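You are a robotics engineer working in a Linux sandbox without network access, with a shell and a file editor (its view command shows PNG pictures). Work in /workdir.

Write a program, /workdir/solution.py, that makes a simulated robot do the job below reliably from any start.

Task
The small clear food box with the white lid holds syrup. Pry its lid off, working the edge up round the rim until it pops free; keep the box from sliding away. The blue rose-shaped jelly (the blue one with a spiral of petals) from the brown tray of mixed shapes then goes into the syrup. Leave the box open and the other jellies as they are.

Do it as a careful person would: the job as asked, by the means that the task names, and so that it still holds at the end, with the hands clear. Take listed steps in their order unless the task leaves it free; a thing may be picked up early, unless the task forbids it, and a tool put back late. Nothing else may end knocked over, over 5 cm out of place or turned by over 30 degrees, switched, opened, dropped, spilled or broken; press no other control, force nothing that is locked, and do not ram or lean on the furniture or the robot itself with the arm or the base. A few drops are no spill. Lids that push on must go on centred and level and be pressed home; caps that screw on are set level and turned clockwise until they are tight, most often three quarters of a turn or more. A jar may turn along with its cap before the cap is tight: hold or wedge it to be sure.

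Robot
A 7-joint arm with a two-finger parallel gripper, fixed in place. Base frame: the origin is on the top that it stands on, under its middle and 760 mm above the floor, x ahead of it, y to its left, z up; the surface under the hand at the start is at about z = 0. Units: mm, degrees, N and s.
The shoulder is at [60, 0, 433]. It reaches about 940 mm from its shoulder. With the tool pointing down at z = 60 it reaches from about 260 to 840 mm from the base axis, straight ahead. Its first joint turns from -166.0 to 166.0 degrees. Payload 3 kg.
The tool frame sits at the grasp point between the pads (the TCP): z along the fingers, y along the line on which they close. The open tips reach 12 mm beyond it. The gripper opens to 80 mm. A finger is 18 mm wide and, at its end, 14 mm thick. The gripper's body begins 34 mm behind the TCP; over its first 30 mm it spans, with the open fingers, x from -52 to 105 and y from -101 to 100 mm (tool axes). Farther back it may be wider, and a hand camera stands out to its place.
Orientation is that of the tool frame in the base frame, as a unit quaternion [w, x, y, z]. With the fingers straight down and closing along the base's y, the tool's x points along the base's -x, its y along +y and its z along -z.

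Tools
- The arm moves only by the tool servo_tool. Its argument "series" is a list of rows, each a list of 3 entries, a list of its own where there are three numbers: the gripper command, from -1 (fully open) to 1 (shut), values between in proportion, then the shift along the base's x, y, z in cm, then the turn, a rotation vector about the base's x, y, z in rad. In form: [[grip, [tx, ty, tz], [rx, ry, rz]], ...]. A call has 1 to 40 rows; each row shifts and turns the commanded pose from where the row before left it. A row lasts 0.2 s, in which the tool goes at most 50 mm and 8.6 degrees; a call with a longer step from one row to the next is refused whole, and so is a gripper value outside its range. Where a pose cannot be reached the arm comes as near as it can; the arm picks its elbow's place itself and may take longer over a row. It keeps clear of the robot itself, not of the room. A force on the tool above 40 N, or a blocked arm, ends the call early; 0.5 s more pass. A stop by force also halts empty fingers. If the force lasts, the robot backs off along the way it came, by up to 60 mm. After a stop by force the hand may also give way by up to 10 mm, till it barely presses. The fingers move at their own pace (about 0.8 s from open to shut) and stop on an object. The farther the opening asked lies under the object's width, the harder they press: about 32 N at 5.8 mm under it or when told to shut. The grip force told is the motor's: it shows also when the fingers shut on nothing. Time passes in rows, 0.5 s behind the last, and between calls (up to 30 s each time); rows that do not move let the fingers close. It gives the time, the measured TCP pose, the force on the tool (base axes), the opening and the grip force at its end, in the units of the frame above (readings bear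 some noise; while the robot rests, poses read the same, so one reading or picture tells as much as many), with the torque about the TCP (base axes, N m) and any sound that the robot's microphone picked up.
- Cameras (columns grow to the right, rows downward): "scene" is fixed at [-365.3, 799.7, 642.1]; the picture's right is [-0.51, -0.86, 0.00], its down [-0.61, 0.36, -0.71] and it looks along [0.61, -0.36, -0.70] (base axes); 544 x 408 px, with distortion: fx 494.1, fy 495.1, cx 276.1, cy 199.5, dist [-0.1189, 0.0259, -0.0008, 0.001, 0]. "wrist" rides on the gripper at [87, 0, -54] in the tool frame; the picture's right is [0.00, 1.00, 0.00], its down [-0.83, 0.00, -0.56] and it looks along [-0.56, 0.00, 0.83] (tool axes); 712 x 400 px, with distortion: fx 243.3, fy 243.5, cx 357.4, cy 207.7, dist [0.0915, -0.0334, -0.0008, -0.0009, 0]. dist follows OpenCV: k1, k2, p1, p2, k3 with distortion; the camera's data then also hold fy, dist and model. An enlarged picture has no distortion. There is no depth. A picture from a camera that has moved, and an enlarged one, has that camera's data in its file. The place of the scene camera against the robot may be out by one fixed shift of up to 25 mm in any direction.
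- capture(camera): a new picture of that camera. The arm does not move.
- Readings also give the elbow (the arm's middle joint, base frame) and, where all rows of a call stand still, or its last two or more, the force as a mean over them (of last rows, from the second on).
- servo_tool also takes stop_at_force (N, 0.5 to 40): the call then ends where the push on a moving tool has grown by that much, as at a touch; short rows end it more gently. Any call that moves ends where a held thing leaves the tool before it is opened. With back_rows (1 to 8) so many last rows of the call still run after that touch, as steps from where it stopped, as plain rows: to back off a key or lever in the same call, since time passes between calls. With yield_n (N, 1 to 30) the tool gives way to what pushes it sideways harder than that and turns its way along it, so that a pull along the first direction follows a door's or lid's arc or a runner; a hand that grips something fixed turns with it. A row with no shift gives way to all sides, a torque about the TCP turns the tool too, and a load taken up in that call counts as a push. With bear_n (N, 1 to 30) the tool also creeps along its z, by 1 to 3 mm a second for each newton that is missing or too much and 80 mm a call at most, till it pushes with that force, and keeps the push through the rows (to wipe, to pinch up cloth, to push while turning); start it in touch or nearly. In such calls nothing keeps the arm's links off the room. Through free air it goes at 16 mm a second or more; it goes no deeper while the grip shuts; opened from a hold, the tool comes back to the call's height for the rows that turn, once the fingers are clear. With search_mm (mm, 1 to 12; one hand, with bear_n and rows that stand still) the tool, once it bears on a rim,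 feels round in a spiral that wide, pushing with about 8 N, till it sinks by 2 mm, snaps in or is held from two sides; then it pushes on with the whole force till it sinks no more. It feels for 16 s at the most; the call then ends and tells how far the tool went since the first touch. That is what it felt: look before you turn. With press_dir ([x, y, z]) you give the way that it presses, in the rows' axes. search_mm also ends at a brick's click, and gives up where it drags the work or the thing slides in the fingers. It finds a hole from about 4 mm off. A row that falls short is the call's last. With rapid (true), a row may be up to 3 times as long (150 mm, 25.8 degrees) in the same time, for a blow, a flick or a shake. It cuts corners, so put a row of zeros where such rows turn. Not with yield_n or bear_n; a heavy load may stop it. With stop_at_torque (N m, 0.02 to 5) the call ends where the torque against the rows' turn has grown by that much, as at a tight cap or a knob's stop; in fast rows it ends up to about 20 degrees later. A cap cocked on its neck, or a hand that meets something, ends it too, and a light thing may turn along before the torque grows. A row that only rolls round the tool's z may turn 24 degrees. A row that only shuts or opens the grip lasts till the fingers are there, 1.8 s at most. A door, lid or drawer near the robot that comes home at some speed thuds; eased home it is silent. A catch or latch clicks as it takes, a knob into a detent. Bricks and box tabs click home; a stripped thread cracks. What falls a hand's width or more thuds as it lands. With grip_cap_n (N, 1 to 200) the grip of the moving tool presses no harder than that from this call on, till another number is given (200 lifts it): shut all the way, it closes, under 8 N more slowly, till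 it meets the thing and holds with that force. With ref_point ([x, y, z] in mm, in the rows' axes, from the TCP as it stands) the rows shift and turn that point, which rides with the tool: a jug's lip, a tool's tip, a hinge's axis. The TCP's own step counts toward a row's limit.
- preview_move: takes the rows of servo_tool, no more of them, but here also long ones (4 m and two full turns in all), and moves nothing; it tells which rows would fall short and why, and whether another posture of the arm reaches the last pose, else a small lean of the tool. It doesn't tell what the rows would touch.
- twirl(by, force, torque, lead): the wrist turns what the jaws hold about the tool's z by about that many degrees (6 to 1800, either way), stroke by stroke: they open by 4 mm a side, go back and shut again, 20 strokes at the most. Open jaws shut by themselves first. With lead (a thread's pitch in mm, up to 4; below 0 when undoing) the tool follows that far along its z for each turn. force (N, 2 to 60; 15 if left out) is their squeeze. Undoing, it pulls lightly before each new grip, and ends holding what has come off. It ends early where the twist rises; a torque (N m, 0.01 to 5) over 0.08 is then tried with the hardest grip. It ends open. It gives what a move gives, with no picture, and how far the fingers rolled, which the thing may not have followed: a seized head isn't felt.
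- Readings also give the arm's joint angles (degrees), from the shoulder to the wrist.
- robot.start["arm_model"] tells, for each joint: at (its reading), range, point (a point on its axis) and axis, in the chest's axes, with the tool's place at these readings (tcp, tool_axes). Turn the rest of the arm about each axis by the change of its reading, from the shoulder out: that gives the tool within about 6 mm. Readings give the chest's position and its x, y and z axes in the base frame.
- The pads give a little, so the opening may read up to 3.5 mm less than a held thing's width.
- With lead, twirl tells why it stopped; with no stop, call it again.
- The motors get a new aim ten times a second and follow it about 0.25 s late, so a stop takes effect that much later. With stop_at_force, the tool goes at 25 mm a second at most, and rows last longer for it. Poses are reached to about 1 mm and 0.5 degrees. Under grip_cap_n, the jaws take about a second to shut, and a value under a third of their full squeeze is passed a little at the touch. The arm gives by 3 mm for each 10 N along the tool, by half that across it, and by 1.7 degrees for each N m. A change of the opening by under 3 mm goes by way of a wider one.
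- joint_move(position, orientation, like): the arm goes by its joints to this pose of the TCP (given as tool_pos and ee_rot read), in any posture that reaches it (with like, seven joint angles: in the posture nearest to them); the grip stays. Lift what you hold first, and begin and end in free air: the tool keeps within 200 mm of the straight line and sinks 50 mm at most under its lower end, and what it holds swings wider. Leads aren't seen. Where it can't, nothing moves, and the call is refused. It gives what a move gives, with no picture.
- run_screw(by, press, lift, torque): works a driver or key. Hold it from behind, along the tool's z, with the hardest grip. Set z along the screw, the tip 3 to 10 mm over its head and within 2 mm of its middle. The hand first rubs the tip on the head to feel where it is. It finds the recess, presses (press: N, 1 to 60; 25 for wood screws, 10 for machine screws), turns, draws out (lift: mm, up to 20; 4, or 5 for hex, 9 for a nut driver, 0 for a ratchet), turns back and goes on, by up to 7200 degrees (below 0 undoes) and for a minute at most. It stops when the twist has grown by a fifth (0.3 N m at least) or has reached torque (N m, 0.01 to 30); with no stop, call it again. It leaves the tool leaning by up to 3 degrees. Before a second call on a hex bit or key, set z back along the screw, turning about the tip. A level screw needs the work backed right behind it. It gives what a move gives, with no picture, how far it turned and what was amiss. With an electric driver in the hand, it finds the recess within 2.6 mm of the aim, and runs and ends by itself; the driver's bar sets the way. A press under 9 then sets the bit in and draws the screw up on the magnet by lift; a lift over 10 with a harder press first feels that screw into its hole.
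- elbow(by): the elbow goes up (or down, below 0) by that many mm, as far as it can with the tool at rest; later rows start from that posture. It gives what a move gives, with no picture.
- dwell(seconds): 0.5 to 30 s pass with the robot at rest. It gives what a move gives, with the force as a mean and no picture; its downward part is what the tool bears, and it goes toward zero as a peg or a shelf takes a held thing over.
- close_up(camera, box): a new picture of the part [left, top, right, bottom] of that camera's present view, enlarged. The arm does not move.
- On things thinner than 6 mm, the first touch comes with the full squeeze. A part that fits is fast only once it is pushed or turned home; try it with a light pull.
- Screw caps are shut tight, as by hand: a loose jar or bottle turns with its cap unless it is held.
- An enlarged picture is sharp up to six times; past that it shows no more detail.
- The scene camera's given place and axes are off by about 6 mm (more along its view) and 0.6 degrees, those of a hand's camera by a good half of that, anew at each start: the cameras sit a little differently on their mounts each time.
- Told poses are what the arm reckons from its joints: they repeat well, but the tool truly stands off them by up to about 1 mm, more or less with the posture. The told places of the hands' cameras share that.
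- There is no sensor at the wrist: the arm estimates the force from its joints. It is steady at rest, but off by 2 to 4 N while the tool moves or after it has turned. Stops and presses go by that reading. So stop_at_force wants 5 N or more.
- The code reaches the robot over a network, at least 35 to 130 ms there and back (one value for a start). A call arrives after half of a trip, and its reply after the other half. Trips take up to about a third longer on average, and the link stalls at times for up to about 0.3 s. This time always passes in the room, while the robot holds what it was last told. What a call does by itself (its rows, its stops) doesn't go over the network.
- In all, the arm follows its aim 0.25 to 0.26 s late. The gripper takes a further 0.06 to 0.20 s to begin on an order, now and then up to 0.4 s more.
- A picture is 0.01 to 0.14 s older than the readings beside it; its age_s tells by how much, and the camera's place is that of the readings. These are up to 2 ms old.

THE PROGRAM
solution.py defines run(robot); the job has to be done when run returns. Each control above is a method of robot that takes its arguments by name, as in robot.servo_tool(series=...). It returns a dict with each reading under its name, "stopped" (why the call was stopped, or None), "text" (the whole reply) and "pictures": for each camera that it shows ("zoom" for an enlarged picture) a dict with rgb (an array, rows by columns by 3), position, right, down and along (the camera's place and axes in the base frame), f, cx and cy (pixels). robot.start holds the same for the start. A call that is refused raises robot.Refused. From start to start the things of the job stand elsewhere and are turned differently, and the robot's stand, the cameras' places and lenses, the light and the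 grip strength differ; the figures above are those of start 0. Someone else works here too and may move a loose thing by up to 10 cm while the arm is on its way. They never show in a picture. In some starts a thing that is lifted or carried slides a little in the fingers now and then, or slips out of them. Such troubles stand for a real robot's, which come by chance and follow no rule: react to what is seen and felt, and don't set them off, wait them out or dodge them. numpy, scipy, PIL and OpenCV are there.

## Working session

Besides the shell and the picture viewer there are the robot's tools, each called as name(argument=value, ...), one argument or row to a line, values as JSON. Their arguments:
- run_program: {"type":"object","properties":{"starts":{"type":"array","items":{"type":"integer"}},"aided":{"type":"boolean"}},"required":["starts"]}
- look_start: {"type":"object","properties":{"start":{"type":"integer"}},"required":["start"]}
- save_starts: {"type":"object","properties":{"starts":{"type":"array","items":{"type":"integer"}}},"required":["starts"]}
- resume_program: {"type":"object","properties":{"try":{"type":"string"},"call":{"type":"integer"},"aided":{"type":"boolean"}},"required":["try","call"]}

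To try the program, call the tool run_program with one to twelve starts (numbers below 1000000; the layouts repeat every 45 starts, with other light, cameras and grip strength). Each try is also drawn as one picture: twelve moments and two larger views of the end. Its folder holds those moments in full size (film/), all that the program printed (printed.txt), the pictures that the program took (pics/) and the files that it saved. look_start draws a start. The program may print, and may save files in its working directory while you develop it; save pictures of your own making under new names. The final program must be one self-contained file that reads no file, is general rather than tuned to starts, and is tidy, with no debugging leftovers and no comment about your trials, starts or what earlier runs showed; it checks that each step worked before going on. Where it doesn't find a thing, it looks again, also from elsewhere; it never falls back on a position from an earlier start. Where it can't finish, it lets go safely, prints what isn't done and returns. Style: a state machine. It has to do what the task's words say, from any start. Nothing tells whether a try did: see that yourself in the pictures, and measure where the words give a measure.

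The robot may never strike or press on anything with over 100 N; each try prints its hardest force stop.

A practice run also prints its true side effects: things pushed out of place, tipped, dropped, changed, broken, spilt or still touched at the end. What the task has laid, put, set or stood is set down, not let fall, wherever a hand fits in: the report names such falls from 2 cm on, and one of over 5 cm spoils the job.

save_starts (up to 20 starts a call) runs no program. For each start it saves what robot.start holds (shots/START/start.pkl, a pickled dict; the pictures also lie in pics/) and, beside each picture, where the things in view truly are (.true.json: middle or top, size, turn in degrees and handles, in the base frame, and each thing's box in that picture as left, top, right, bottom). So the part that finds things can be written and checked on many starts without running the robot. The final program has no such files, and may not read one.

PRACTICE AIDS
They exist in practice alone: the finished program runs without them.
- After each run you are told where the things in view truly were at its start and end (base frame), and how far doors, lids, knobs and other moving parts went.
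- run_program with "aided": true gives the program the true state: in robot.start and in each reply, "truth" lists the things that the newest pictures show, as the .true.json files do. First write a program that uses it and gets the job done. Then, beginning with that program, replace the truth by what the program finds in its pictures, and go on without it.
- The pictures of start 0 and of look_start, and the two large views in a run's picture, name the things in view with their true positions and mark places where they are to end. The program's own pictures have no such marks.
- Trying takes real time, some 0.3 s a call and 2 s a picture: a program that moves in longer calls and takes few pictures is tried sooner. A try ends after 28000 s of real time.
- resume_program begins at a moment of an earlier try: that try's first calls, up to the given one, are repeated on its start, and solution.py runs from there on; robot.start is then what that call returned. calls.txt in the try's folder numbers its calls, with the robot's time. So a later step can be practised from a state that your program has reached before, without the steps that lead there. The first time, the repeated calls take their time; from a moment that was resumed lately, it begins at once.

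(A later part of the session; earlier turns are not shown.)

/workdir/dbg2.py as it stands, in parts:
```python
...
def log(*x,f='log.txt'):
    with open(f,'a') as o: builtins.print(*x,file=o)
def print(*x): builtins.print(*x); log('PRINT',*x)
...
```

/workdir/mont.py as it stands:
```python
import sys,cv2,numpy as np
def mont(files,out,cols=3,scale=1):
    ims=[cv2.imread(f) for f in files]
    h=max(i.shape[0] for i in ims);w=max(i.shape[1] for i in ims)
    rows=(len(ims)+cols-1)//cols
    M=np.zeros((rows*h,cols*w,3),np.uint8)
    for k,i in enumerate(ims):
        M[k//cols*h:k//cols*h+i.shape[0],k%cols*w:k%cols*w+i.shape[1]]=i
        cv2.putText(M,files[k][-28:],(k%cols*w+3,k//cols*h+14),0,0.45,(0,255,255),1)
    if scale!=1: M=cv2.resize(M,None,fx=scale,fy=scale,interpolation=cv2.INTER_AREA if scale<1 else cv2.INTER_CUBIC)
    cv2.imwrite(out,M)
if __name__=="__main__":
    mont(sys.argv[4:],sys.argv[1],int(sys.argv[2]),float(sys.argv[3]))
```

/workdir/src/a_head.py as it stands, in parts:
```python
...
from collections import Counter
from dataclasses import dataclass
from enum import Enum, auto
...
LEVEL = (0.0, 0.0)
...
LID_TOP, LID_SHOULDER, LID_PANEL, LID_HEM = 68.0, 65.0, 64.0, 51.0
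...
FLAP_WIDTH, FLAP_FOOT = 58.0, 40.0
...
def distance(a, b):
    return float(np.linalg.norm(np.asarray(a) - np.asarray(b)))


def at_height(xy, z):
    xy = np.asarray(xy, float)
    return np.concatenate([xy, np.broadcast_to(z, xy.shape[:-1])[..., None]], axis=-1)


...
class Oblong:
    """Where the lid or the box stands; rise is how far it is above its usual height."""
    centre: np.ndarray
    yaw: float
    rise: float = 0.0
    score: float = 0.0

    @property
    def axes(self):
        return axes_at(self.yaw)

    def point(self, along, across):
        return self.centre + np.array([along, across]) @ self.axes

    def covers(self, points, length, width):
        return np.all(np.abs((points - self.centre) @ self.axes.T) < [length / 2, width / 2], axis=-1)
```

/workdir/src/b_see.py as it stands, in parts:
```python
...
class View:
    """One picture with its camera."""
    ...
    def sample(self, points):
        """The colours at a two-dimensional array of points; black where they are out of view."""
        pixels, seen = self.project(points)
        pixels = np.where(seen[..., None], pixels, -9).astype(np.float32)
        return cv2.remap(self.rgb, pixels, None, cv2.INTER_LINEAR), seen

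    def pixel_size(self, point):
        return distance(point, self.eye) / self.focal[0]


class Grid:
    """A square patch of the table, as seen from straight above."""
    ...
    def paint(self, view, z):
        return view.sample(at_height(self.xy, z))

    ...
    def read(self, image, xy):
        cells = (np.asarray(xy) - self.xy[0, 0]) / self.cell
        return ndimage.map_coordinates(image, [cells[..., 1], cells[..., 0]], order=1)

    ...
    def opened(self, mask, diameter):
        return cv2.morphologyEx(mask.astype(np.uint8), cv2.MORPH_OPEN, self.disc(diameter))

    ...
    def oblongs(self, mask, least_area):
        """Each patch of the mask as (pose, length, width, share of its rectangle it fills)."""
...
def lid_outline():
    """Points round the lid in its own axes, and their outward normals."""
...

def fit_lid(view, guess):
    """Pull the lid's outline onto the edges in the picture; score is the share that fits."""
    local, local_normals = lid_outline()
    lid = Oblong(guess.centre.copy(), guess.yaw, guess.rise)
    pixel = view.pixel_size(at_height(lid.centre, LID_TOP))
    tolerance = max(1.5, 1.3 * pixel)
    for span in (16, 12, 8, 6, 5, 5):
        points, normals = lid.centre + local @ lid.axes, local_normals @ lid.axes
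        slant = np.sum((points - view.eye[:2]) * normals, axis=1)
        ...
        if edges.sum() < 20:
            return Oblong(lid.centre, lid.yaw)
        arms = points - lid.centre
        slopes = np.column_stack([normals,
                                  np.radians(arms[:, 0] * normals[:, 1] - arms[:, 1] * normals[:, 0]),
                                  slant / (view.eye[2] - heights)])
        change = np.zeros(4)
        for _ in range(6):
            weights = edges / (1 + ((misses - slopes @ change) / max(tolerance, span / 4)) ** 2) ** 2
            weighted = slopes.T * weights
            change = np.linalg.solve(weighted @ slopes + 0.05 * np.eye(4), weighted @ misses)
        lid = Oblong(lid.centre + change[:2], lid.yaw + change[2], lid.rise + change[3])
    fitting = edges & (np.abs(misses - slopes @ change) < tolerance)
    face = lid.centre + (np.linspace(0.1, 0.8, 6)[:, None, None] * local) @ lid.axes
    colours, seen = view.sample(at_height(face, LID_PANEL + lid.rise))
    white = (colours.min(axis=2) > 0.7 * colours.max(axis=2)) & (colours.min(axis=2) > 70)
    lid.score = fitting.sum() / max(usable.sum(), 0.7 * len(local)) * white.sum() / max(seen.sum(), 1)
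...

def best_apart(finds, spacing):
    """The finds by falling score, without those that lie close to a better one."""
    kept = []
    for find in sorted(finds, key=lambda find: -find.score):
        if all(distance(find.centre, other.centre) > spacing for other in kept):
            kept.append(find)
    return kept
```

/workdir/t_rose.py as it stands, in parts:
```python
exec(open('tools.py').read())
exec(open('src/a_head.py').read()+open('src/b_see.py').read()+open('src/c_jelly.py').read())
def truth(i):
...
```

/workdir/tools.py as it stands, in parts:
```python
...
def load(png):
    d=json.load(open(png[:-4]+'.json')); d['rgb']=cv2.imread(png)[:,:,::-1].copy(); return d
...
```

```bash
cd /workdir && for s in 29 19 24 18; do echo == $s; grep -E "PINCH|PRY|LAY|DROP|MEASURE_LID" runs/023_start$s/log.txt | sed 's/cam\[[^]]*\]//; s/cpu0\.. //; s/| lly[^|]*//; s/rests \[\[[^]]*\]\K.*||//; s/\(rests \[\[[^]]*\]\).*||/\1/' | cut -c1-170|head -15; done;  for s in 16 12; do echo == $s; sed -n '/SLIDE/,$p' runs/023_start$s/log.txt | grep -v CHECK | sed 's/cam\[[^]]*\]//; s/cpu0\.. //; s/| box[^|]*//; s/| lid[^|]*//' | cut -c1-150; done
```

```text
== 29
FAULT ('PRY', 1.0, 0.0)
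7 MEASURE_LID 12.8 [610. 578. 198.] l0 w80.0 box [632. 632.] y45 r7  || box [633,633,30] -135 t0 | lid [633,633,59] -135 t0 
11 PINCH_LID 21.9 [633. 572.  78.] l13 w10.8 rests [[-15.0, -125.0, 6] box [633,633,30] -135 t0 | lid [633,633,59] -135 t0 
DROPPED at [633.1 571.8 105.1]
23 PRY_LID 38.8 [633. 572. 114.] l12 w0.0  || box [636,631,30] -135 t0 | lid [631,633,68] -135 t11 ['pop']
24 LAY_LID_DOWN 40.2 [633. 572. 114.] l12 w32.0  || box [636,631,30] -135 t0 | lid [631,633,68] -135 t11 
32 MEASURE_LID 52.9 [615. 579. 199.] l0 w32.0 box [631.5 632.9] y45 r17  || box [636,631,30] -135 t0 | lid [631,633,68] -135 t11 
34 PINCH_LID 56.4 [572. 634. 116.] l13 w32.0 rests [[-75.0, -120.0, 4] box [636,631,30] -135 t0 | lid [631,633,68] -135 t11 
42 MEASURE_LID 69.5 [611. 576. 197.] l0 w32.0 box [631.2 632.9] y45 r17  || box [636,631,30] -135 t0 | lid [631,633,68] -135 t11 
44 PINCH_LID 73.0 [570. 634. 115.] l13 w32.0 rests [[-75.0, -120.0, 4] box [636,631,30] -135 t0 | lid [631,633,68] -135 t11 
52 MEASURE_LID 86.1 [610. 577. 198.] l0 w32.0 box [631.1 633. ] y45 r17  || box [636,631,30] -135 t0 | lid [631,633,68] -135 t11 
54 PINCH_LID 89.6 [570. 633. 116.] l13 w32.0 rests [[-75.0, -120.0, 4] box [636,631,30] -135 t0 | lid [631,633,68] -135 t11 
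62 MEASURE_LID 102.8 [612. 577. 198.] l0 w32.0 box [631.2 633.1] y45 r17  || box [636,631,30] -135 t0 | lid [631,633,68] -135 t11 
64 PINCH_LID 106.4 [571. 634. 115.] l13 w32.0 rests [[-75.0, -120.0, 4] box [636,631,30] -135 t0 | lid [631,633,68] -135 t11 
72 MEASURE_LID 119.6 [610. 576. 197.] l0 w32.0 box [631.2 633.1] y45 r17  || box [636,631,30] -135 t0 | lid [631,634,68] -135 t11 
== 19
FAULT ('LAY', 0.06, 0.0)
7 MEASURE_LID 12.3 [ 79. 600. 198.] l0 w80.1 box [ 51.1 601.6] y90 r-2  || box [50,602,30] -90 t0 | lid [50,602,59] -90 t0 
11 PINCH_LID 20.9 [ 94. 600.  77.] l0 w10.8 rests [[95.0, -120.0, 2] box [51,602,30] -90 t0 | lid [51,602,59] -90 t0 
17 PRY_LID 28.0 [ 95. 600. 104.] l0 w10.8  || box [52,601,30] -90 t0 | lid [52,603,86] -90 t1 
DROPPED at [101.5 605.3 103.9]
22 LAY_LID_DOWN 34.2 [101. 606. 114.] l0 w31.8  || box [52,601,30] -90 t0 | lid [62,610,70] -89 t11 
== 24
FAULT ('PRY', 0.9, 20.0)
7 MEASURE_LID 12.0 [ 79. 644. 198.] l0 w80.1 box [ 50.7 647.4] y90 r3  || box [50,646,30] -90 t0 | lid [50,646,59] -90 t0 
11 PINCH_LID 20.8 [ 94. 647.  76.] l0 w10.8 rests [[0.0, -120.0, 7] box [50,646,30] -90 t0 | lid [50,646,59] -90 t0 
DROPPED at [ 93.8 646.5 100.9]
21 PRY_LID 35.2 [ 94. 646. 100.] l1 w0.0  || box [51,645,30] -90 t0 | lid [51,639,65] -90 t4 ['pop']
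22 LAY_LID_DOWN 36.8 [ 94. 646. 100.] l1 w32.1  || box [51,645,30] -90 t0 | lid [51,639,65] -90 t4 
30 MEASURE_LID 50.0 [ 78. 638. 198.] l0 w32.1 box [ 51.4 643.8] y90 r8  || box [51,645,30] -90 t0 | lid [51,639,65] -90 t4 
35 PINCH_LID 60.0 [  8. 643.  82.] l0 w10.8 rests [[0.0, -150.0, 2] box [51,645,30] -90 t0 | lid [50,640,65] -90 t4 
36 PRY_LID 62.0 [  7. 643. 109.] l0 w10.8  || box [51,645,30] -90 t0 | lid [50,640,92] -90 t5 ['pop']
38 LAY_LID_DOWN 66.5 [129. 642. 109.] l0 w32.1  || box [51,645,30] -90 t0 | lid [205,640,13] -94 t3 
== 18
FAULT ('LAY', 0.11, 0.0)
7 MEASURE_LID 12.8 [516. 515. 197.] l0 w80.0 box [498.  534.8] y45 r0  || box [497,535,30] -135 t0 | lid [497,535,59] -135 t0 
11 PINCH_LID 21.5 [528. 505.  76.] l0 w10.8 rests [[0.0, -120.0, 7] box [497,535,30] -135 t0 | lid [497,535,59] -135 t0 
19 PRY_LID 33.2 [528. 504. 103.] l0 w11.2  || box [500,531,30] -135 t0 | lid [498,534,82] -135 t4 ['pop']
DROPPED at [537.7 495.3 103. ]
24 LAY_LID_DOWN 39.9 [537. 496. 113.] l0 w31.9  || box [500,531,30] -135 t0 | lid [508,523,65] -134 t10 
40 MEASURE_LID 59.0 [526. 508. 198.] l0 w31.9 box [508.4 522.8] y46 r4  || box [500,531,30] -135 t0 | lid [508,523,65] -134 t10 
50 MEASURE_LID 73.6 [527. 508. 198.] l0 w31.9 box [508.6 522.6] y46 r7  || box [500,531,30] -135 t0 | lid [508,523,65] -134 t10 
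57 MEASURE_LID 86.2 [525. 508. 198.] l0 w31.9 box [508.8 523.2] y46 r7  || box [500,531,30] -135 t0 | lid [508,523,65] -134 t10 
67 MEASURE_LID 100.6 [526. 509. 198.] l0 w31.9 box [508.8 522.7] y46 r6  || box [500,531,30] -135 t0 | lid [508,523,65] -134 t10 
77 MEASURE_LID 115.1 [524. 509. 198.] l0 w31.9 box [508.5 522.5] y46 r7  || box [500,531,30] -135 t0 | lid [508,523,65] -134 t10 
87 MEASURE_LID 129.8 [527. 507. 199.] l0 w31.9 box [509.1 522.9] y46 r6  || box [500,531,30] -135 t0 | lid [508,523,65] -134 t10 
100 MEASURE_LID 146.4 [527. 508. 198.] l0 w31.9 box [508.8 522.8] y46 r5  || box [500,531,30] -135 t0 | lid [508,523,65] -134 t10 
110 MEASURE_LID 161.1 [527. 508. 198.] l0 w31.9 box [509.2 522.7] y46 r7  || box [500,531,30] -135 t0 | lid [508,523,65] -134 t10 
120 MEASURE_LID 175.6 [527. 508. 198.] l0 w31.9 box [509.2 522.9] y46 r6  || box [500,531,30] -135 t0 | lid [508,523,65] -134 t10 
== 16
49 SLIDE_ROSE 82.6 [305. 640.  48.] l0 w44.4  || lly [305,639,13]  t 
56 MEASURE_ROSE 91.9 [332. 629. 139.] l0 w44.4 rose [303.9 640.6]  deep 3 3.6 shallow 3 7.1 || lly [305,639,13]  t 
PRINT The jelly is no longer in the fingers; looking for it.
63 PICK_ROSE 109.8 [301. 640.  83.] l0 w44.4  || lly [311,627,13]  t 
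82 FIND_ROSE 133.0 [302. 603. 221.] l0 w44.4 cpu2.2 rose [310.7 628.7]  || lly [311,627,13]  t 
88 MEASURE_ROSE 143.2 [284. 639. 140.] l0 w44.4 rose [310.3 629.3]  deep 25 -1.4 shallow 25 0.8 || lly [311,627,13]  t 
96 SLIDE_ROSE 158.8 [308. 640.  49.] l0 w43.9  || lly [306,640,13]  t 
103 MEASURE_ROSE 167.5 [335. 629. 140.] l0 w43.9 rose [305.9 641.3]  deep 1 4.5 shallow 1 8.0 || lly [306,640,13]  t 
107 PICK_ROSE 184.7 [305. 639. 100.] l0 w35.8  || lly [306,639,98]  t 
DROPPED at [272.4 654.3 100. ]
PRINT CARRY_ROSE was hindered: the held thing left the tool
112 CARRY_ROSE 197.5 [272. 653. 100.] l0 w0.0 box [112.9 727.8] y90 r0  || lly [307,644,13]  t 
PRINT The jelly is no longer in the fingers; looking for it.
113 CARRY_ROSE 199.1 [272. 653. 100.] l0 w43.7 box [112.9 727.8] y90 r0  || lly [307,644,13]  t 
132 FIND_ROSE 222.4 [301. 621. 220.] l0 w43.7 cpu1.7 rose [308.  645.3]  || lly [307,644,13]  t 
138 MEASURE_ROSE 231.9 [283. 657. 140.] l0 w43.7 rose [306.8 644.7]  deep 2 6.6 shallow 2 10.1 || lly [307,644,13]  t 
142 PICK_ROSE 244.5 [307. 644.  99.] l0 w35.0  || lly [305,643,98]  t 
144 CARRY_ROSE 247.9 [ 83. 727.  99.] l0 w35.0 box [114.4 728.6] y90 r0  || lly [81,726,98]  t 
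148 DIP_ROSE 258.0 [114. 728. 100.] l0 w43.0  || lly [111,728,14]  t 
PRINT Done: the lid is off and the blue rose jelly is in the syrup.
== 12
48 SLIDE_ROSE 74.8 [706. 269.  49.] l0 w44.2  || lly [703,269,13]  t 
55 MEASURE_ROSE 83.8 [694. 297. 140.] l0 w44.2 rose [704.6 270.2]  deep 138 4.2 shallow 138 7.7 || lly [703,269,13]  t 
61 PICK_ROSE 95.1 [705. 270. 100.] l0 w35.9  || lly [704,270,95]  t 
DROPPED at [628.9 494.8 100. ]
PRINT CARRY_ROSE was hindered: the held thing left the tool
66 CARRY_ROSE 110.5 [630. 493. 100.] l0 w0.0 box [652.5 577.5] y45 r0  || lly [594,498,13]  t 
PRINT The jelly is no longer in the fingers; looking for it.
67 CARRY_ROSE 112.0 [630. 493. 100.] l0 w43.5 box [652.5 577.5] y45 r0  || lly [594,498,13]  t 
86 FIND_ROSE 134.3 [577. 479. 220.] l0 w43.5 cpu2.1 rose [594.7 493.6]  || lly [594,498,13]  t 
92 MEASURE_ROSE 143.8 [576. 518. 140.] l0 w43.5 rose [594.7 493.6]  deep 61 16.3 shallow 61 16.2 || lly [594,498,13]  t 
PRINT The jelly is no longer in the fingers; looking for it.
97 PICK_ROSE 157.2 [596. 495.  72.] l0 w43.5  || lly [594,498,13]  t 
116 FIND_ROSE 181.0 [578. 476. 220.] l0 w43.5 cpu2.1 rose [594.7 491.6]  || lly [594,498,13]  t 
122 MEASURE_ROSE 190.6 [575. 515. 140.] l0 w43.5 rose [594.7 491.6]  deep 78 8.1 shallow 78 8.3 || lly [594,498,13]  t 
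PRINT The jelly is no longer in the fingers; looking for it.
129 PICK_ROSE 207.4 [594. 492. 100.] l0 w43.8  || lly [575,520,18]  t 
148 FIND_ROSE 230.9 [562. 501. 220.] l0 w43.8 cpu2.2 rose [578.7 515.6]  || lly [575,520,18]  t 
154 MEASURE_ROSE 240.5 [557. 538. 139.] l0 w43.8 rose [578.7 515.6]  deep 38 15.1 shallow 137 64.7 || lly [575,520,18]  t 
159 PICK_ROSE 256.2 [579. 515. 100.] l0 w33.4  || lly [576,514,91]  t 
161 CARRY_ROSE 258.9 [643. 529. 101.] l0 w33.4 box [651.2 580.7] y46 r0  || lly [642,531,92]  t 
165 DIP_ROSE 268.3 [640. 570.  99.] l12 w43.4  || lly [644,575,22]  t 
PRINT Done: the lid is off and the blue rose jelly is in the syrup.
```

```bash
cd /workdir && L=""; for s in 29 19 18; do L="$L $(ls runs/023_start$s/pics/*wrist.png | sed -n '6,9p')"; done; echo $L; python3 mont.py v/a.png 4 0.6 $L; ls runs/023_start18/pics/*png | sed -n '8,26p' | xargs -n1 basename | tr '\n' ' '; sed -n 7,14p runs/023_start18/log.txt | cut -c1-110
```

```text
runs/023_start29/pics/035_wrist.png runs/023_start29/pics/037_wrist.png runs/023_start29/pics/040_wrist.png runs/023_start29/pics/042_wrist.png runs/023_start19/pics/032_wrist.png runs/023_start19/pics/035_wrist.png runs/023_start19/pics/036_wrist.png runs/023_start19/pics/038_wrist.png runs/023_start18/pics/035_wrist.png runs/023_start18/pics/037_wrist.png runs/023_start18/pics/039_wrist.png runs/023_start18/pics/041_wrist.png
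035_wrist.png 036_scene.png 037_wrist.png 039_wrist.png 041_wrist.png 044_wrist.png 046_wrist.png 049_wrist.png 052_wrist.png 053_scene.png 055_wrist.png 057_wrist.png 060_wrist.png 063_wrist.png 066_wrist.png 069_wrist.png 072_wrist.png 073_scene.png 075_wrist.png PRINT The lid is no longer in the fingers; looking for it.
24 LAY_LID_DOWN 39.9 [537. 496. 113.] l0 w31.9 cpu0.0  || box [500,531,30] -135 t0 | lly [654,219,13]  t | lid
36 FIND_BOX 49.5 [452. 456. 299.] l0 w31.9 cpu1.9 box [508.4 522.8] y46 r4 cam[2.6 5.5] || box [500,531,30] -1
40 MEASURE_LID 59.0 [526. 508. 198.] l0 w31.9 cpu0.1 box [508.4 522.8] y46 r4 cam[2.6 5.5] || box [500,531,30]
46 FIND_BOX 64.1 [471. 460. 299.] l0 w31.9 cpu0.7 box [508.6 522.6] y46 r7 cam[2.6 5.5] || box [500,531,30] -1
50 MEASURE_LID 73.6 [527. 508. 198.] l0 w31.9 cpu0.1 box [508.6 522.6] y46 r7 cam[2.6 5.5] || box [500,531,30]
53 FIND_BOX 77.3 [454. 460. 300.] l0 w31.9 cpu0.2 box [508.8 523.2] y46 r7 cam[2.6 5.5] || box [500,531,30] -1
57 MEASURE_LID 86.2 [525. 508. 198.] l0 w31.9 cpu0.1 box [508.8 523.2] y46 r7 cam[2.6 5.5] || box [500,531,30]
```

View /workdir/v/a.png

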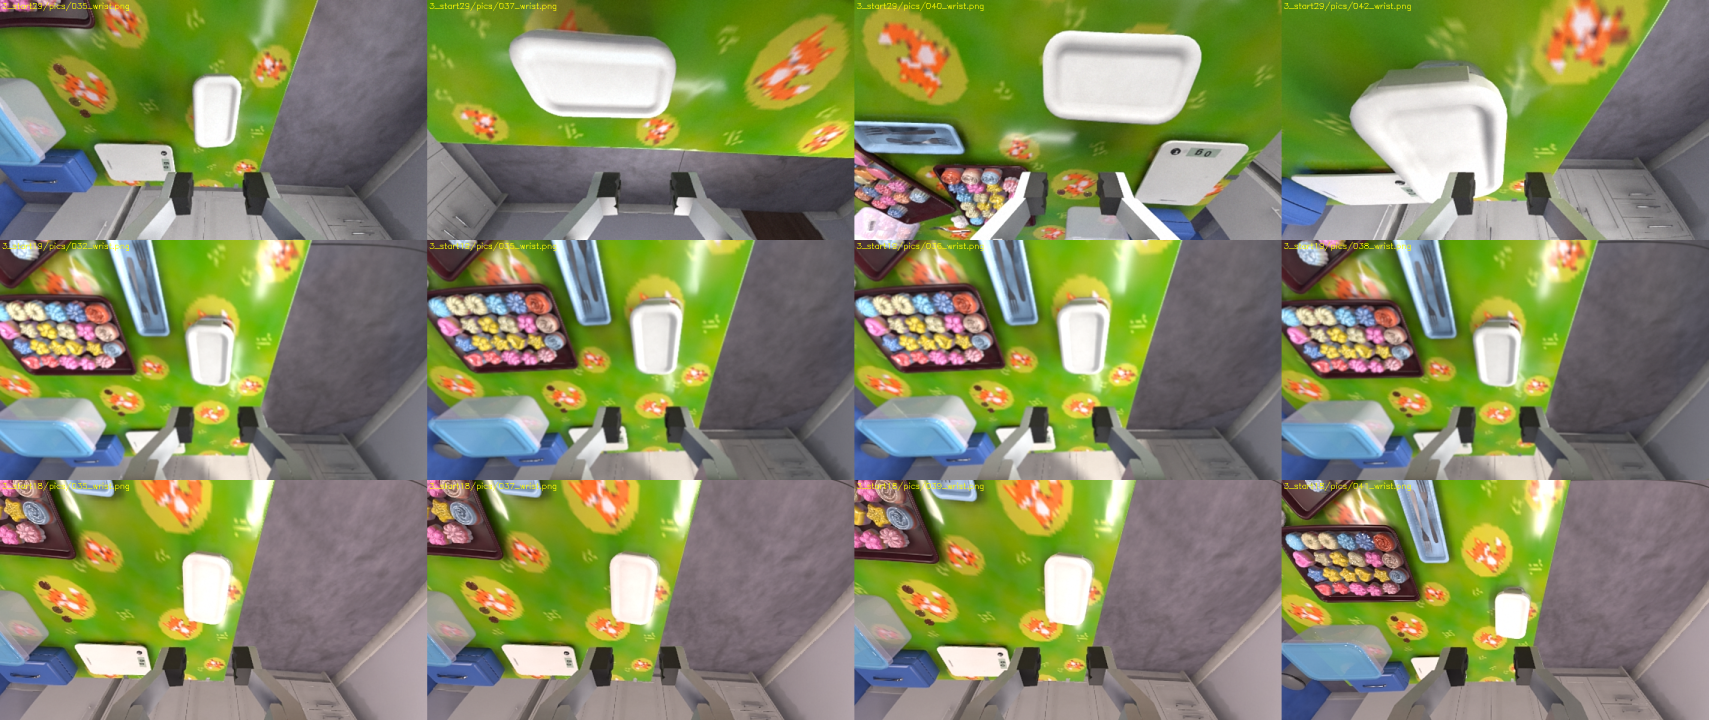

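```bash
cd /workdir && grep -v "^==" runs/023_start12/moves.txt | awk '$1>=93 && $1<=97 || $1>=123 && $1<=129 || $1>=155 && $1<=159' | sed 's/box \[[^|]*|//; s/| lid[^|]*//; s/lid \[[^|]*|//' | cut -c1-200; echo; grep -v "^==" runs/023_start16/moves.txt | awk '$1>=60 && $1<=63' | sed 's/box \[[^|]*|//; s/| lid[^|]*//; s/lid \[[^|]*|//' | cut -c1-220;  grep -v "^==" runs/023_start24/moves.txt | awk '$1>=36 && $1<=38' | sed 's/box \[[^|]*|//' | cut -c1-220; cd runs/023_start12/pics; python3 ../../../mont.py ../../../v/a.png 3 0.7 $(ls *zoom.png | tail -16 | sed -n '2,3p;8,9p;14,15p')
```

```text
93 147.4 [595.3, 495.3, 88.3] [39 61  5 76 -6 44 10] [-1.6, -0.8, 0.5] 64.5 0.0   lly [594,498,13]  t 
94 149.4 [596.1, 495.9, 72.7] [39 63  4 74 -6 43 10] [0.6, 0.0, 3.0] 64.5 0.1 ['stopped in row 7: the force on the tool changed by as much as was asked; the commanded pos']  lly [594,498,13]  t 
95 150.5 [596.1, 495.9, 72.6] [39 63  4 74 -6 43 10] [1.2, 1.3, -0.3] 64.5 0.0 ['stopped in row 3: the force on the tool changed by as much as was asked; the commanded pos']  lly [594,498,13]  t 
96 155.6 [595.7, 495.3, 72.2] [39 63  4 74 -6 43 10] [3.0, 1.3, -0.5] 0.0 15.4   lly [594,498,13]  t 
97 157.2 [595.7, 495.3, 72.2] [39 63  4 74 -6 43 10] [3.1, 1.2, -0.5] 43.5 0.0   lly [594,498,13]  t 
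123 192.9 [595.4, 492.7, 88.5] [ 33  61  12  76 -16  44 -32] [2.2, 1.2, -1.1] 63.4 0.0   lly [594,498,13]  t 
124 198.2 [595.3, 492.3, 25.8] [ 34  70  12  69 -16  42 -32] [-0.8, 0.2, -1.4] 63.4 0.1 ['stopped in row 23: the force on the tool changed by as much as was asked; the commanded po']  lly [595,498,13]
125 199.1 [595.5, 492.6, 25.9] [ 34  70  12  69 -16  42 -32] [0.5, 0.1, 1.2] 63.4 0.1 ['stopped in row 2: the force on the tool changed by as much as was asked; the commanded pos']  lly [595,498,13]  
126 202.3 [594.9, 492.5, 26.2] [ 34  70  11  69 -16  42 -32] [0.6, 0.3, 1.0] 35.2 2.4   lly [595,499,13]  t 
127 204.9 [594.2, 491.7, 88.1] [ 33  61  12  76 -16  44 -32] [0.5, -0.6, -0.8] 22.1 0.1 ['stopped in row 11: the held thing left the tool; the commanded pose is now the measured on']  lly [576,519,18]
128 205.9 [594.3, 491.8, 99.9] [ 33  60  13  77 -16  45 -32] [0.7, 0.6, -2.2] 7.8 0.1   lly [575,520,18]  t 
129 207.4 [594.3, 491.8, 99.6] [ 33  60  13  77 -16  45 -32] [0.5, 0.5, -1.9] 43.8 0.0   lly [575,520,18]  t 
155 244.3 [578.5, 517.8, 88.3] [41 62  5 74 -6 44 11] [0.4, -0.4, 1.3] 63.8 0.0   lly [575,520,18]  t 
156 249.3 [578.2, 517.2, 26.2] [42 70  5 68 -6 42 11] [-1.7, 0.5, -0.5] 63.8 0.0 ['stopped in row 23: the force on the tool changed by as much as was asked; the commanded po']  lly [575,520,18]  t 
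157 250.3 [578.4, 517.4, 26.2] [42 70  5 68 -6 42 11] [0.4, -0.6, 0.7] 63.8 0.0 ['stopped in row 2: the force on the tool changed by as much as was asked; the commanded pos']  lly [575,520,18]  t 
158 253.4 [578.4, 517.4, 26.3] [42 70  5 68 -6 42 11] [0.6, -0.5, 0.5] 36.4 1.9   lly [577,517,19]  t 
159 256.2 [578.8, 514.8, 99.8] [41 60  5 75 -6 45 11] [0.5, -1.7, 0.0] 33.4 3.7   lly [576,514,91]  t 

60 103.0 [300.6, 639.7, 18.3] [ 50  66  22  83 -35  38 -95] [0.8, 0.5, -0.5] 48.2 0.0   lly [305,639,13]  t 
61 105.6 [300.5, 639.7, 17.9] [ 50  67  22  83 -35  38 -95] [-0.1, 0.0, -0.1] 33.8 4.4   lly [305,640,14]  t 
62 108.4 [301.5, 640.2, 84.0] [ 49  58  24  89 -32  40 -96] [1.2, -0.4, -0.6] 19.4 0.1 ['stopped in row 12: the held thing left the tool; the commanded pose is now the measured on']  lly [311,627,13]  t 
63 109.8 [301.3, 639.6, 83.2] [ 49  58  23  89 -32  40 -96] [1.3, -0.9, 0.1] 44.4 0.2   lly [311,627,13]  t 
36 62.0 [7.3, 643.3, 109.1] [ 94  45   1 102  -2  32   6] [0.4, -0.4, -0.4] 10.8 33.0   lly [308,567,13]  t | lid [50,640,92] -90 t5
37 65.0 [129.5, 642.5, 109.4] [ 82  45   1 102  -2  32  -4] [-0.1, -0.2, -0.5] 0.0 25.7 ['stopped in row 12: the held thing left the tool; the commanded pose is now the measured on']  lly [308,567,13]  t | lid [205,640,1
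38 66.5 [128.6, 642.3, 109.2] [ 82  45   2 102  -2  32  -4] [-0.2, -0.6, -0.8] 32.1 0.1   lly [308,567,13]  t | lid [205,640,13] -94 t3
```

View /workdir/v/a.png

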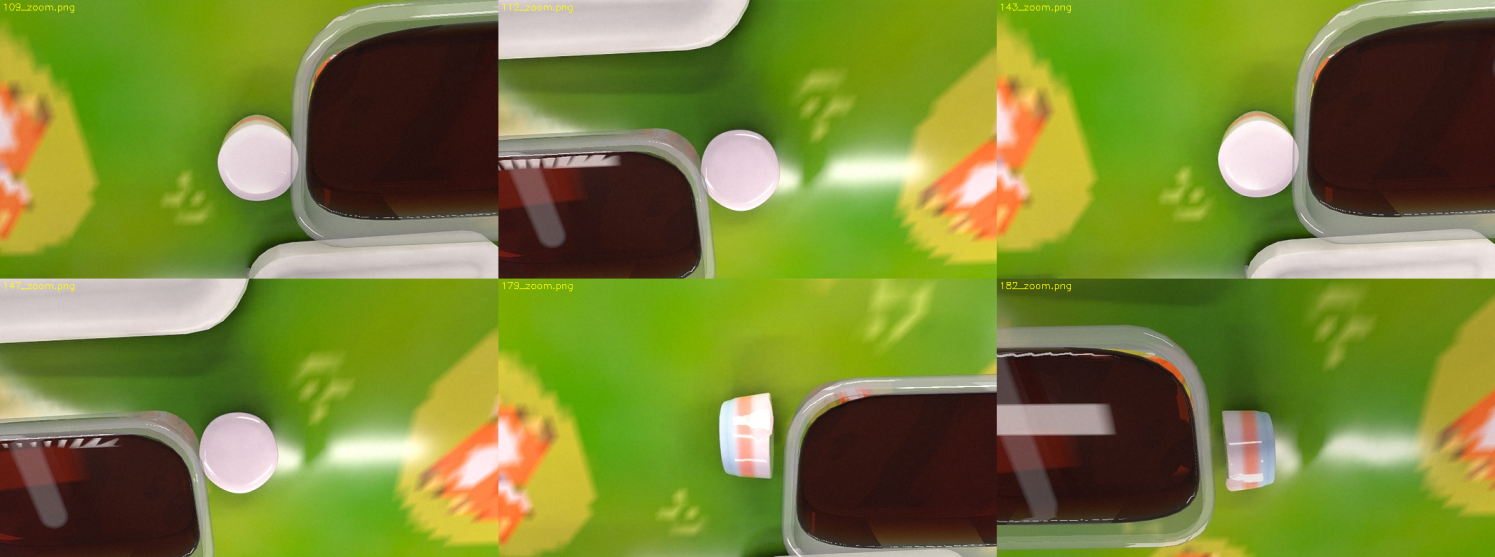

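```bash
cd /workdir && cat > t_err.py <<'E'
import re,glob,numpy as np,sys
for r in sorted(glob.glob('runs/02[1-9]*')+glob.glob('runs/0[3-9]*'))[-int(sys.argv[1]):]:
    try: L=open(r+'/log.txt').read().split('\n'); M=open(r+'/moves.txt').read().split('\n')
    except: continue
    mv={int(l.split()[0]):np.array(eval(re.search(r'\[[^]]*\]',l).group())) for l in M if re.match(r'\d+ \d',l)}
    o=[]
    for l in L:
        m=re.match(r'(\d+) MEASURE_ROSE.*rose \[ *(\S+) +(\S+) *\].*lly \[(-?\d+),(-?\d+)',l)
        if m:
            n=int(m[1]); a=np.array([float(m[2]),float(m[3])]); t=np.array([int(m[4]),int(m[5])])
            o.append(f"est{np.round(a-t,0).astype(int).tolist()} "+' '.join(f"{mv[k][2]:.0f}:{mv[k][0]-a[0]:.1f},{mv[k][1]-a[1]:.1f}" for k in range(n+1,n+5) if k in mv))
    if o: print(r[5:],' | '.join(o[:2]))
E
python3 t_err.py 18
```

```text
021_start1 est[0, 0] 70:-1.1,0.6 43:-1.8,-0.3 32:-1.3,0.1 | est[1, 1] 69:-0.7,-0.7 43:-0.9,-0.7 18:-0.6,-0.3
021_start2 est[-1, -1] 67:-1.3,-0.9 42:-1.6,-0.7 30:-1.1,-0.3 | est[0, 0] 70:1.1,-1.4 44:0.7,-1.2 19:0.5,-1.6
021_start4 est[-1, 1] 69:0.1,0.4 43:0.4,0.1 31:-0.5,0.1 | est[0, 2] 70:0.8,1.3 43:0.5,0.8 19:0.1,0.8
021_start5 est[-2, -1] 68:-0.2,0.6 42:0.0,0.8 30:-0.3,0.7 | est[-1, 0] 69:0.0,0.3 43:1.0,0.1 18:0.2,-0.2
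021_start7 est[1, 2] 68:-0.9,-0.1 42:-0.8,0.3 30:-0.7,0.7 | est[2, 1] 70:-0.4,-0.2 43:-0.8,-0.4 19:-0.8,0.0
021_start9 est[1, 1] 69:0.6,-0.2 43:0.0,-0.7 31:0.2,-0.5 | est[1, 1] 69:0.7,-0.7 43:0.6,-0.7 19:0.5,0.1
022_start10 est[-1, 2] 69:-1.1,0.4 43:-1.0,0.2 32:-0.8,0.6 | est[0, 2] 69:-1.1,-0.6 43:-1.5,-0.5 18:-1.6,-0.5
022_start11 est[-2, -1] 69:-1.2,-0.4 43:-0.8,-0.6 31:-1.1,0.0 | est[-1, -1] 70:0.3,0.1 43:0.1,-0.4 19:0.3,0.1
022_start15 est[1, 2] 69:-0.4,-0.6 43:0.0,-0.4 31:-0.6,-0.4 | est[1, 1] 69:-0.1,0.1 43:-0.2,0.6 18:0.0,0.4
022_start22 est[-2, 1] 69:-0.8,1.0 43:-0.4,1.2 31:-0.1,0.3 | est[-1, 2] 69:-0.1,-0.5 43:0.0,-0.9 19:0.5,-0.4
022_start25 est[1, 2] 68:1.5,-1.5 42:2.1,-1.0 30:1.8,-0.7 | est[1, 2] 69:2.5,-0.2 42:2.5,-0.5 18:2.5,0.1
023_start12 est[1, 1] 69:0.0,-0.7 43:0.0,-1.4 31:0.3,-0.9 | est[2, 1] 70:0.7,-0.4 43:1.0,-0.9 18:1.0,-0.1
023_start16 est[-2, 1] 67:-1.6,0.7 42:-0.9,0.9 29:-1.1,0.7 | est[-1, 2] 68:-3.1,-0.8 43:-3.0,-0.1 18:-3.3,-0.9
023_start24 est[-1, 1] 70:1.1,-2.0 44:0.6,-1.6 32:0.9,-2.1 | est[0, 1] 69:0.7,-0.8 43:0.5,-1.1 18:0.4,-1.0
```

```bash
cd /workdir && python3 - <<'E'
s=open('src/a_head.py').read()
s=s.replace('''    """Where the lid or the box stands; rise is how far it is above its usual height."""
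    centre: np.ndarray
    yaw: float
    rise: float = 0.0
    score: float = 0.0
''','''    """Where the lid or the box stands; rise is how far it is above its usual height, slope points uphill."""
    centre: np.ndarray
    yaw: float
    rise: float = 0.0
    slope: tuple = LEVEL
    score: float = 0.0
''')
s=s.replace("from dataclasses import dataclass","from dataclasses import dataclass, replace")
open('src/a_head.py','w').write(s)
s=open('src/b_see.py').read()
a=s.index('def fit_lid'); b=s.index('def best_apart')
s=s[:a]+'''def lid_edges(view, lid, span):
    """Search across the lid's outline, this far to either side, for where the white ends.

    Gives for each edge found how far out it lies, how a change of the lid's pose would move it
    and how well it can be told; then the number of places that could be searched.
    """
    local, local_normals = lid_outline()
    arms, normals = local @ lid.axes, local_normals @ lid.axes
    slant = np.sum((lid.centre + arms - view.eye[:2]) * normals, axis=1)
    shows_skirt = slant < (view.eye[2] - LID_TOP) * normals @ lid.slope
    levels = np.where(shows_skirt, LID_HEM, LID_SHOULDER)
    heights = levels + lid.rise + arms @ lid.slope
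    points = lid.centre + arms - np.outer(levels - LID_SHOULDER + arms @ lid.slope / 2, lid.slope)
    pixel = view.pixel_size(at_height(lid.centre, LID_TOP))
    shifts = np.arange(-span - pixel, span + pixel, 0.5)
    colours, seen = view.sample(at_height(points[:, None] + shifts[:, None] * normals[:, None], heights[:, None]))
    fall = -ndimage.gaussian_filter1d(np.sqrt(colours.min(axis=2)), max(1.0, 1.4 * pixel), axis=1, order=1)
    searched = seen.all(axis=1) & ~(shows_skirt & (np.abs(local[:, 1]) < FLAP_WIDTH / 2))
    found = searched & (fall.max(axis=1) * max(pixel, 0.7) > 0.15)
    parallax = (slant / (view.eye[2] - heights))[:, None]
    turning = np.radians(arms[:, 0] * normals[:, 1] - arms[:, 1] * normals[:, 0])
    effects = np.column_stack([normals, turning, parallax, parallax * arms / 100])
    return shifts[fall.argmax(axis=1)][found], effects[found], np.full(found.sum(), max(1.5, 1.3 * pixel)), searched


def fit_lid(views, guess, askew=False):
    """Pull the lid's outline onto the edges in the pictures; score is the share that fits."""
    lid, free = guess, np.array([1, 1, 1, 1, askew, askew])
    for span in (16, 12, 8, 6, 5, 5):
        misses, effects, tolerances, searched = map(np.concatenate, zip(*(lid_edges(view, lid, span) for view in views)))
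        if len(misses) < 20:
            return replace(lid, score=0.0)
        effects, change = effects * free, np.zeros(6)
        for _ in range(6):
            weighted = effects.T / (1 + ((misses - effects @ change) / np.maximum(tolerances, span / 4)) ** 2) ** 2
            change = np.linalg.solve(weighted @ effects + 0.05 * np.eye(6), weighted @ misses)
        lid = Oblong(lid.centre + change[:2], lid.yaw + change[2], lid.rise + change[3], lid.slope + change[4:] / 100)
    fitting = np.sum(np.abs(misses - effects @ change) < tolerances) / max(searched.sum(), 0.7 * len(searched))
    face = lid.centre + (np.linspace(0.1, 0.8, 6)[:, None, None] * lid_outline()[0]) @ lid.axes
    colours, seen = views[0].sample(at_height(face, LID_PANEL + lid.rise))
    white = (colours.min(axis=2) > 0.7 * colours.max(axis=2)) & (colours.min(axis=2) > 70)
    return replace(lid, score=fitting * white.sum() / max(seen.sum(), 1))


def find_lids(view, grid, askew=False):
    """All that looks like the lid in this part of the table, the best first."""
    colours, _ = grid.paint(view, LID_SHOULDER)
    whiteness = colours.min(axis=2)
    pale = whiteness > 0.72 * colours.max(axis=2)
    lids = []
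    for level in range(80, 250, 15):
        mask = grid.opened(pale & (whiteness > level), 15)
        for guess, length, width, fill in grid.oblongs(mask, 5000):
            known = any(distance(guess.centre, lid.centre) < 30 and lid.score > 0.8 for lid in lids)
            if 115 < length < 220 and 60 < width < 150 and fill > 0.7 and not known:
                lids.append(fit_lid([view], guess, askew))
    return best_apart([lid for lid in lids if lid.score > 0.4], 60)


'''+s[b:]
open('src/b_see.py','w').write(s)
E
cat > t_ask.py <<'E'
from t_rose import *
C={'022_start29':(28,(635,631)),'023_start29':(35,(631,633)),'023_start19':(32,(62,610)),'023_start18':(35,(508,523)),'023_start24':(30,(51,639)),'022_start25':(28,(473,556)),'022_start22':(28,(-73,553))}
def f(l,c): return f"[{np.round((l.centre-c)@l.axes.T).astype(int).tolist()} r{l.rise:.0f} s{np.round(np.degrees(l.axes@l.slope)).astype(int).tolist()} {l.score:.2f}]"
for r,(n,c) in C.items():
    c=np.array(c); print(r)
    A=[p for p in sorted(glob.glob(f'runs/{r}/pics/*wrist.png')) if int(p.split('/')[-1][:3])>=n][:(8 if r=='023_start18' else 1 if r[:3]=='022' and '29' not in r else 4)]
    V=[]; L=None
    for p in A:
        v=View(load(p))
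        if v.eye[2]>300:
            F=find_lids(v,Grid(c,320,2.),True); print('  ',p[-13:-10],*[f(l,c) for l in F],'level',*[f(l,c) for l in find_lids(v,Grid(c,320,2.))][:1]); L=min(F,key=lambda l:distance(l.centre,c),default=L)
        elif v.eye[2]>220:
            V.append(v)
            if len(V)==2: L=fit_lid(V,L,True); print('   joint',f(L,c),'single',*[f(fit_lid([v],L),c) for v in V])
        else: print('   pinch',f(fit_lid([v],L),c))
E
python3 t_ask.py
```

```text
022_start29
   028 [[-7, 0] r16 s[0, 9] 1.00] [[-209, -91] r40 s[10, -10] 0.62] level [[-6, 2] r14 s[0, 0] 0.81]
   joint [[0, 5] r6 s[0, -2] 0.61] single [[-3, -5] r20 s[1, -2] 0.77] [[0, 5] r7 s[0, -2] 0.84]
   pinch [[-9, 2] r8 s[1, -2] 0.36]
023_start29
   035 [[-6, 3] r17 s[3, -10] 1.00] [[-208, -110] r32 s[6, -6] 0.50] level [[-5, 1] r14 s[0, 0] 0.82]
   joint [[0, 9] r14 s[2, -23] 0.58] single [[-2, 6] r17 s[2, -23] 0.51] [[1, 9] r15 s[2, -23] 0.80]
   pinch [[0, 9] r11 s[2, -23] 0.52]
023_start19
   032 [[-1, -3] r13 s[-9, 7] 0.98] level [[-8, -2] r11 s[0, 0] 0.65]
   035 [[1, -3] r12 s[-9, 7] 0.98] level [[-10, -2] r13 s[0, 0] 0.73]
   036 [[1, -3] r12 s[-9, 7] 0.96] level [[-10, -2] r13 s[0, 0] 0.73]
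   038 [[0, -3] r11 s[-8, 7] 0.99] level [[-9, -2] r11 s[0, 0] 0.67]
023_start18
   035 [[-4, -7] r9 s[-1, 8] 0.87] level [[-3, -5] r7 s[0, 0] 0.74]
   037 [[-3, -7] r9 s[-1, 8] 0.88] level [[-2, -6] r6 s[0, 0] 0.73]
   039 [[-2, -8] r7 s[0, 9] 0.88] level [[-2, -7] r6 s[0, 0] 0.76]
   041 [[-5, -8] r7 s[0, 9] 0.93] level [[-7, -7] r9 s[0, 0] 0.77]
   044 [[-2, -8] r7 s[0, 9] 0.89] level [[-2, -6] r4 s[0, 0] 0.76]
   joint [[-6, 0] r3 s[0, 8] 0.56] single [[6, -3] r7 s[0, 8] 0.95] [[-6, 1] r4 s[0, 8] 0.93]
   052 [[-3, -8] r6 s[0, 9] 0.87] level [[-2, -6] r4 s[0, 0] 0.76]
023_start24
   032 [[-1, -3] r10 s[3, -1] 1.00] [[-249, -327] r-27 s[1, -1] 0.60] level [[0, -3] r13 s[0, 0] 0.99]
   joint [[1, 0] r7 s[5, 0] 0.82] single [[2, -1] r8 s[5, 0] 0.94] [[0, 1] r8 s[5, 0] 0.96]
   pinch [[0, -1] r8 s[5, 0] 0.86]
022_start25
   031 level
022_start22
   032 level
```

```bash
cd /workdir && python3 - <<'E'
s=open('src/b_see.py').read()
s=s.replace('''    Gives for each edge found how far out it lies, how a change of the lid's pose would move it
    and how well it can be told; then the number of places that could be searched.
''','''    Gives how far out each edge was found, how a change of the lid's pose would move it,
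    and how many edges there ought to be.
''')
s=s.replace("    return shifts[fall.argmax(axis=1)][found], effects[found], np.full(found.sum(), max(1.5, 1.3 * pixel)), searched\n",
"    return shifts[fall.argmax(axis=1)][found], effects[found], max(searched.sum(), 0.7 * len(local))\n")
s=s.replace('''def fit_lid(views, guess, askew=False):
    """Pull the lid's outline onto the edges in the pictures; score is the share that fits."""
    lid, free = guess, np.array([1, 1, 1, 1, askew, askew])
''','''def fit_lid(view, guess, askew=False):
    """Pull the lid's outline onto the edges in the picture; score is the share that fits."""
    lid, free = guess, np.array([1, 1, 1, 1, askew, askew])
    tolerance = max(1.5, 1.3 * view.pixel_size(at_height(lid.centre, LID_TOP)))
''')
s=s.replace("misses, effects, tolerances, searched = map(np.concatenate, zip(*(lid_edges(view, lid, span) for view in views)))","misses, effects, expected = lid_edges(view, lid, span)")
s=s.replace("np.maximum(tolerances, span / 4)","max(tolerance, span / 4)")
s=s.replace("< tolerances) / max(searched.sum(), 0.7 * len(searched))","< tolerance) / expected")
s=s.replace("views[0].sample","view.sample").replace("fit_lid([view], guess, askew)","fit_lid(view, guess, askew)")
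open('src/b_see.py','w').write(s)
s=open('t_ask.py').read()
s=s.replace("L=fit_lid(V,L,True); print('   joint',f(L,c),'single',*[f(fit_lid([v],L),c) for v in V])","S=[fit_lid(v,L,True) for v in V]; L=Oblong(*[np.mean([getattr(l,k) for l in S],axis=0) for k in ('centre','yaw','rise','slope')]); print('   mean',f(L,c),'single',*[f(l,c) for l in S])").replace("fit_lid([v],L)","fit_lid(v,L)")
open('t_ask.py','w').write(s)
E
python3 t_ask.py | grep -E "start|mean|pinch"
```

```text
022_start29
   mean [[-1, -1] r14 s[0, 9] 0.00] single [[-3, -6] r13 s[0, 10] 1.00] [[1, 4] r14 s[0, 9] 1.00]
   pinch [[-5, 1] r12 s[0, 9] 0.80]
023_start29
   mean [[-1, 1] r16 s[2, -9] 0.00] single [[-3, -5] r16 s[2, -7] 1.00] [[1, 6] r16 s[3, -11] 1.00]
   pinch [[-7, 3] r16 s[2, -9] 0.67]
023_start19
023_start18
   mean [[0, -2] r6 s[0, 11] 0.00] single [[5, -4] r6 s[0, 12] 0.98] [[-5, 0] r6 s[-1, 10] 0.95]
023_start24
   mean [[1, -1] r8 s[5, 1] 0.00] single [[2, -2] r7 s[5, 2] 0.95] [[0, 1] r8 s[4, -1] 0.96]
   pinch [[0, -1] r8 s[5, 1] 0.83]
022_start25
022_start22
```

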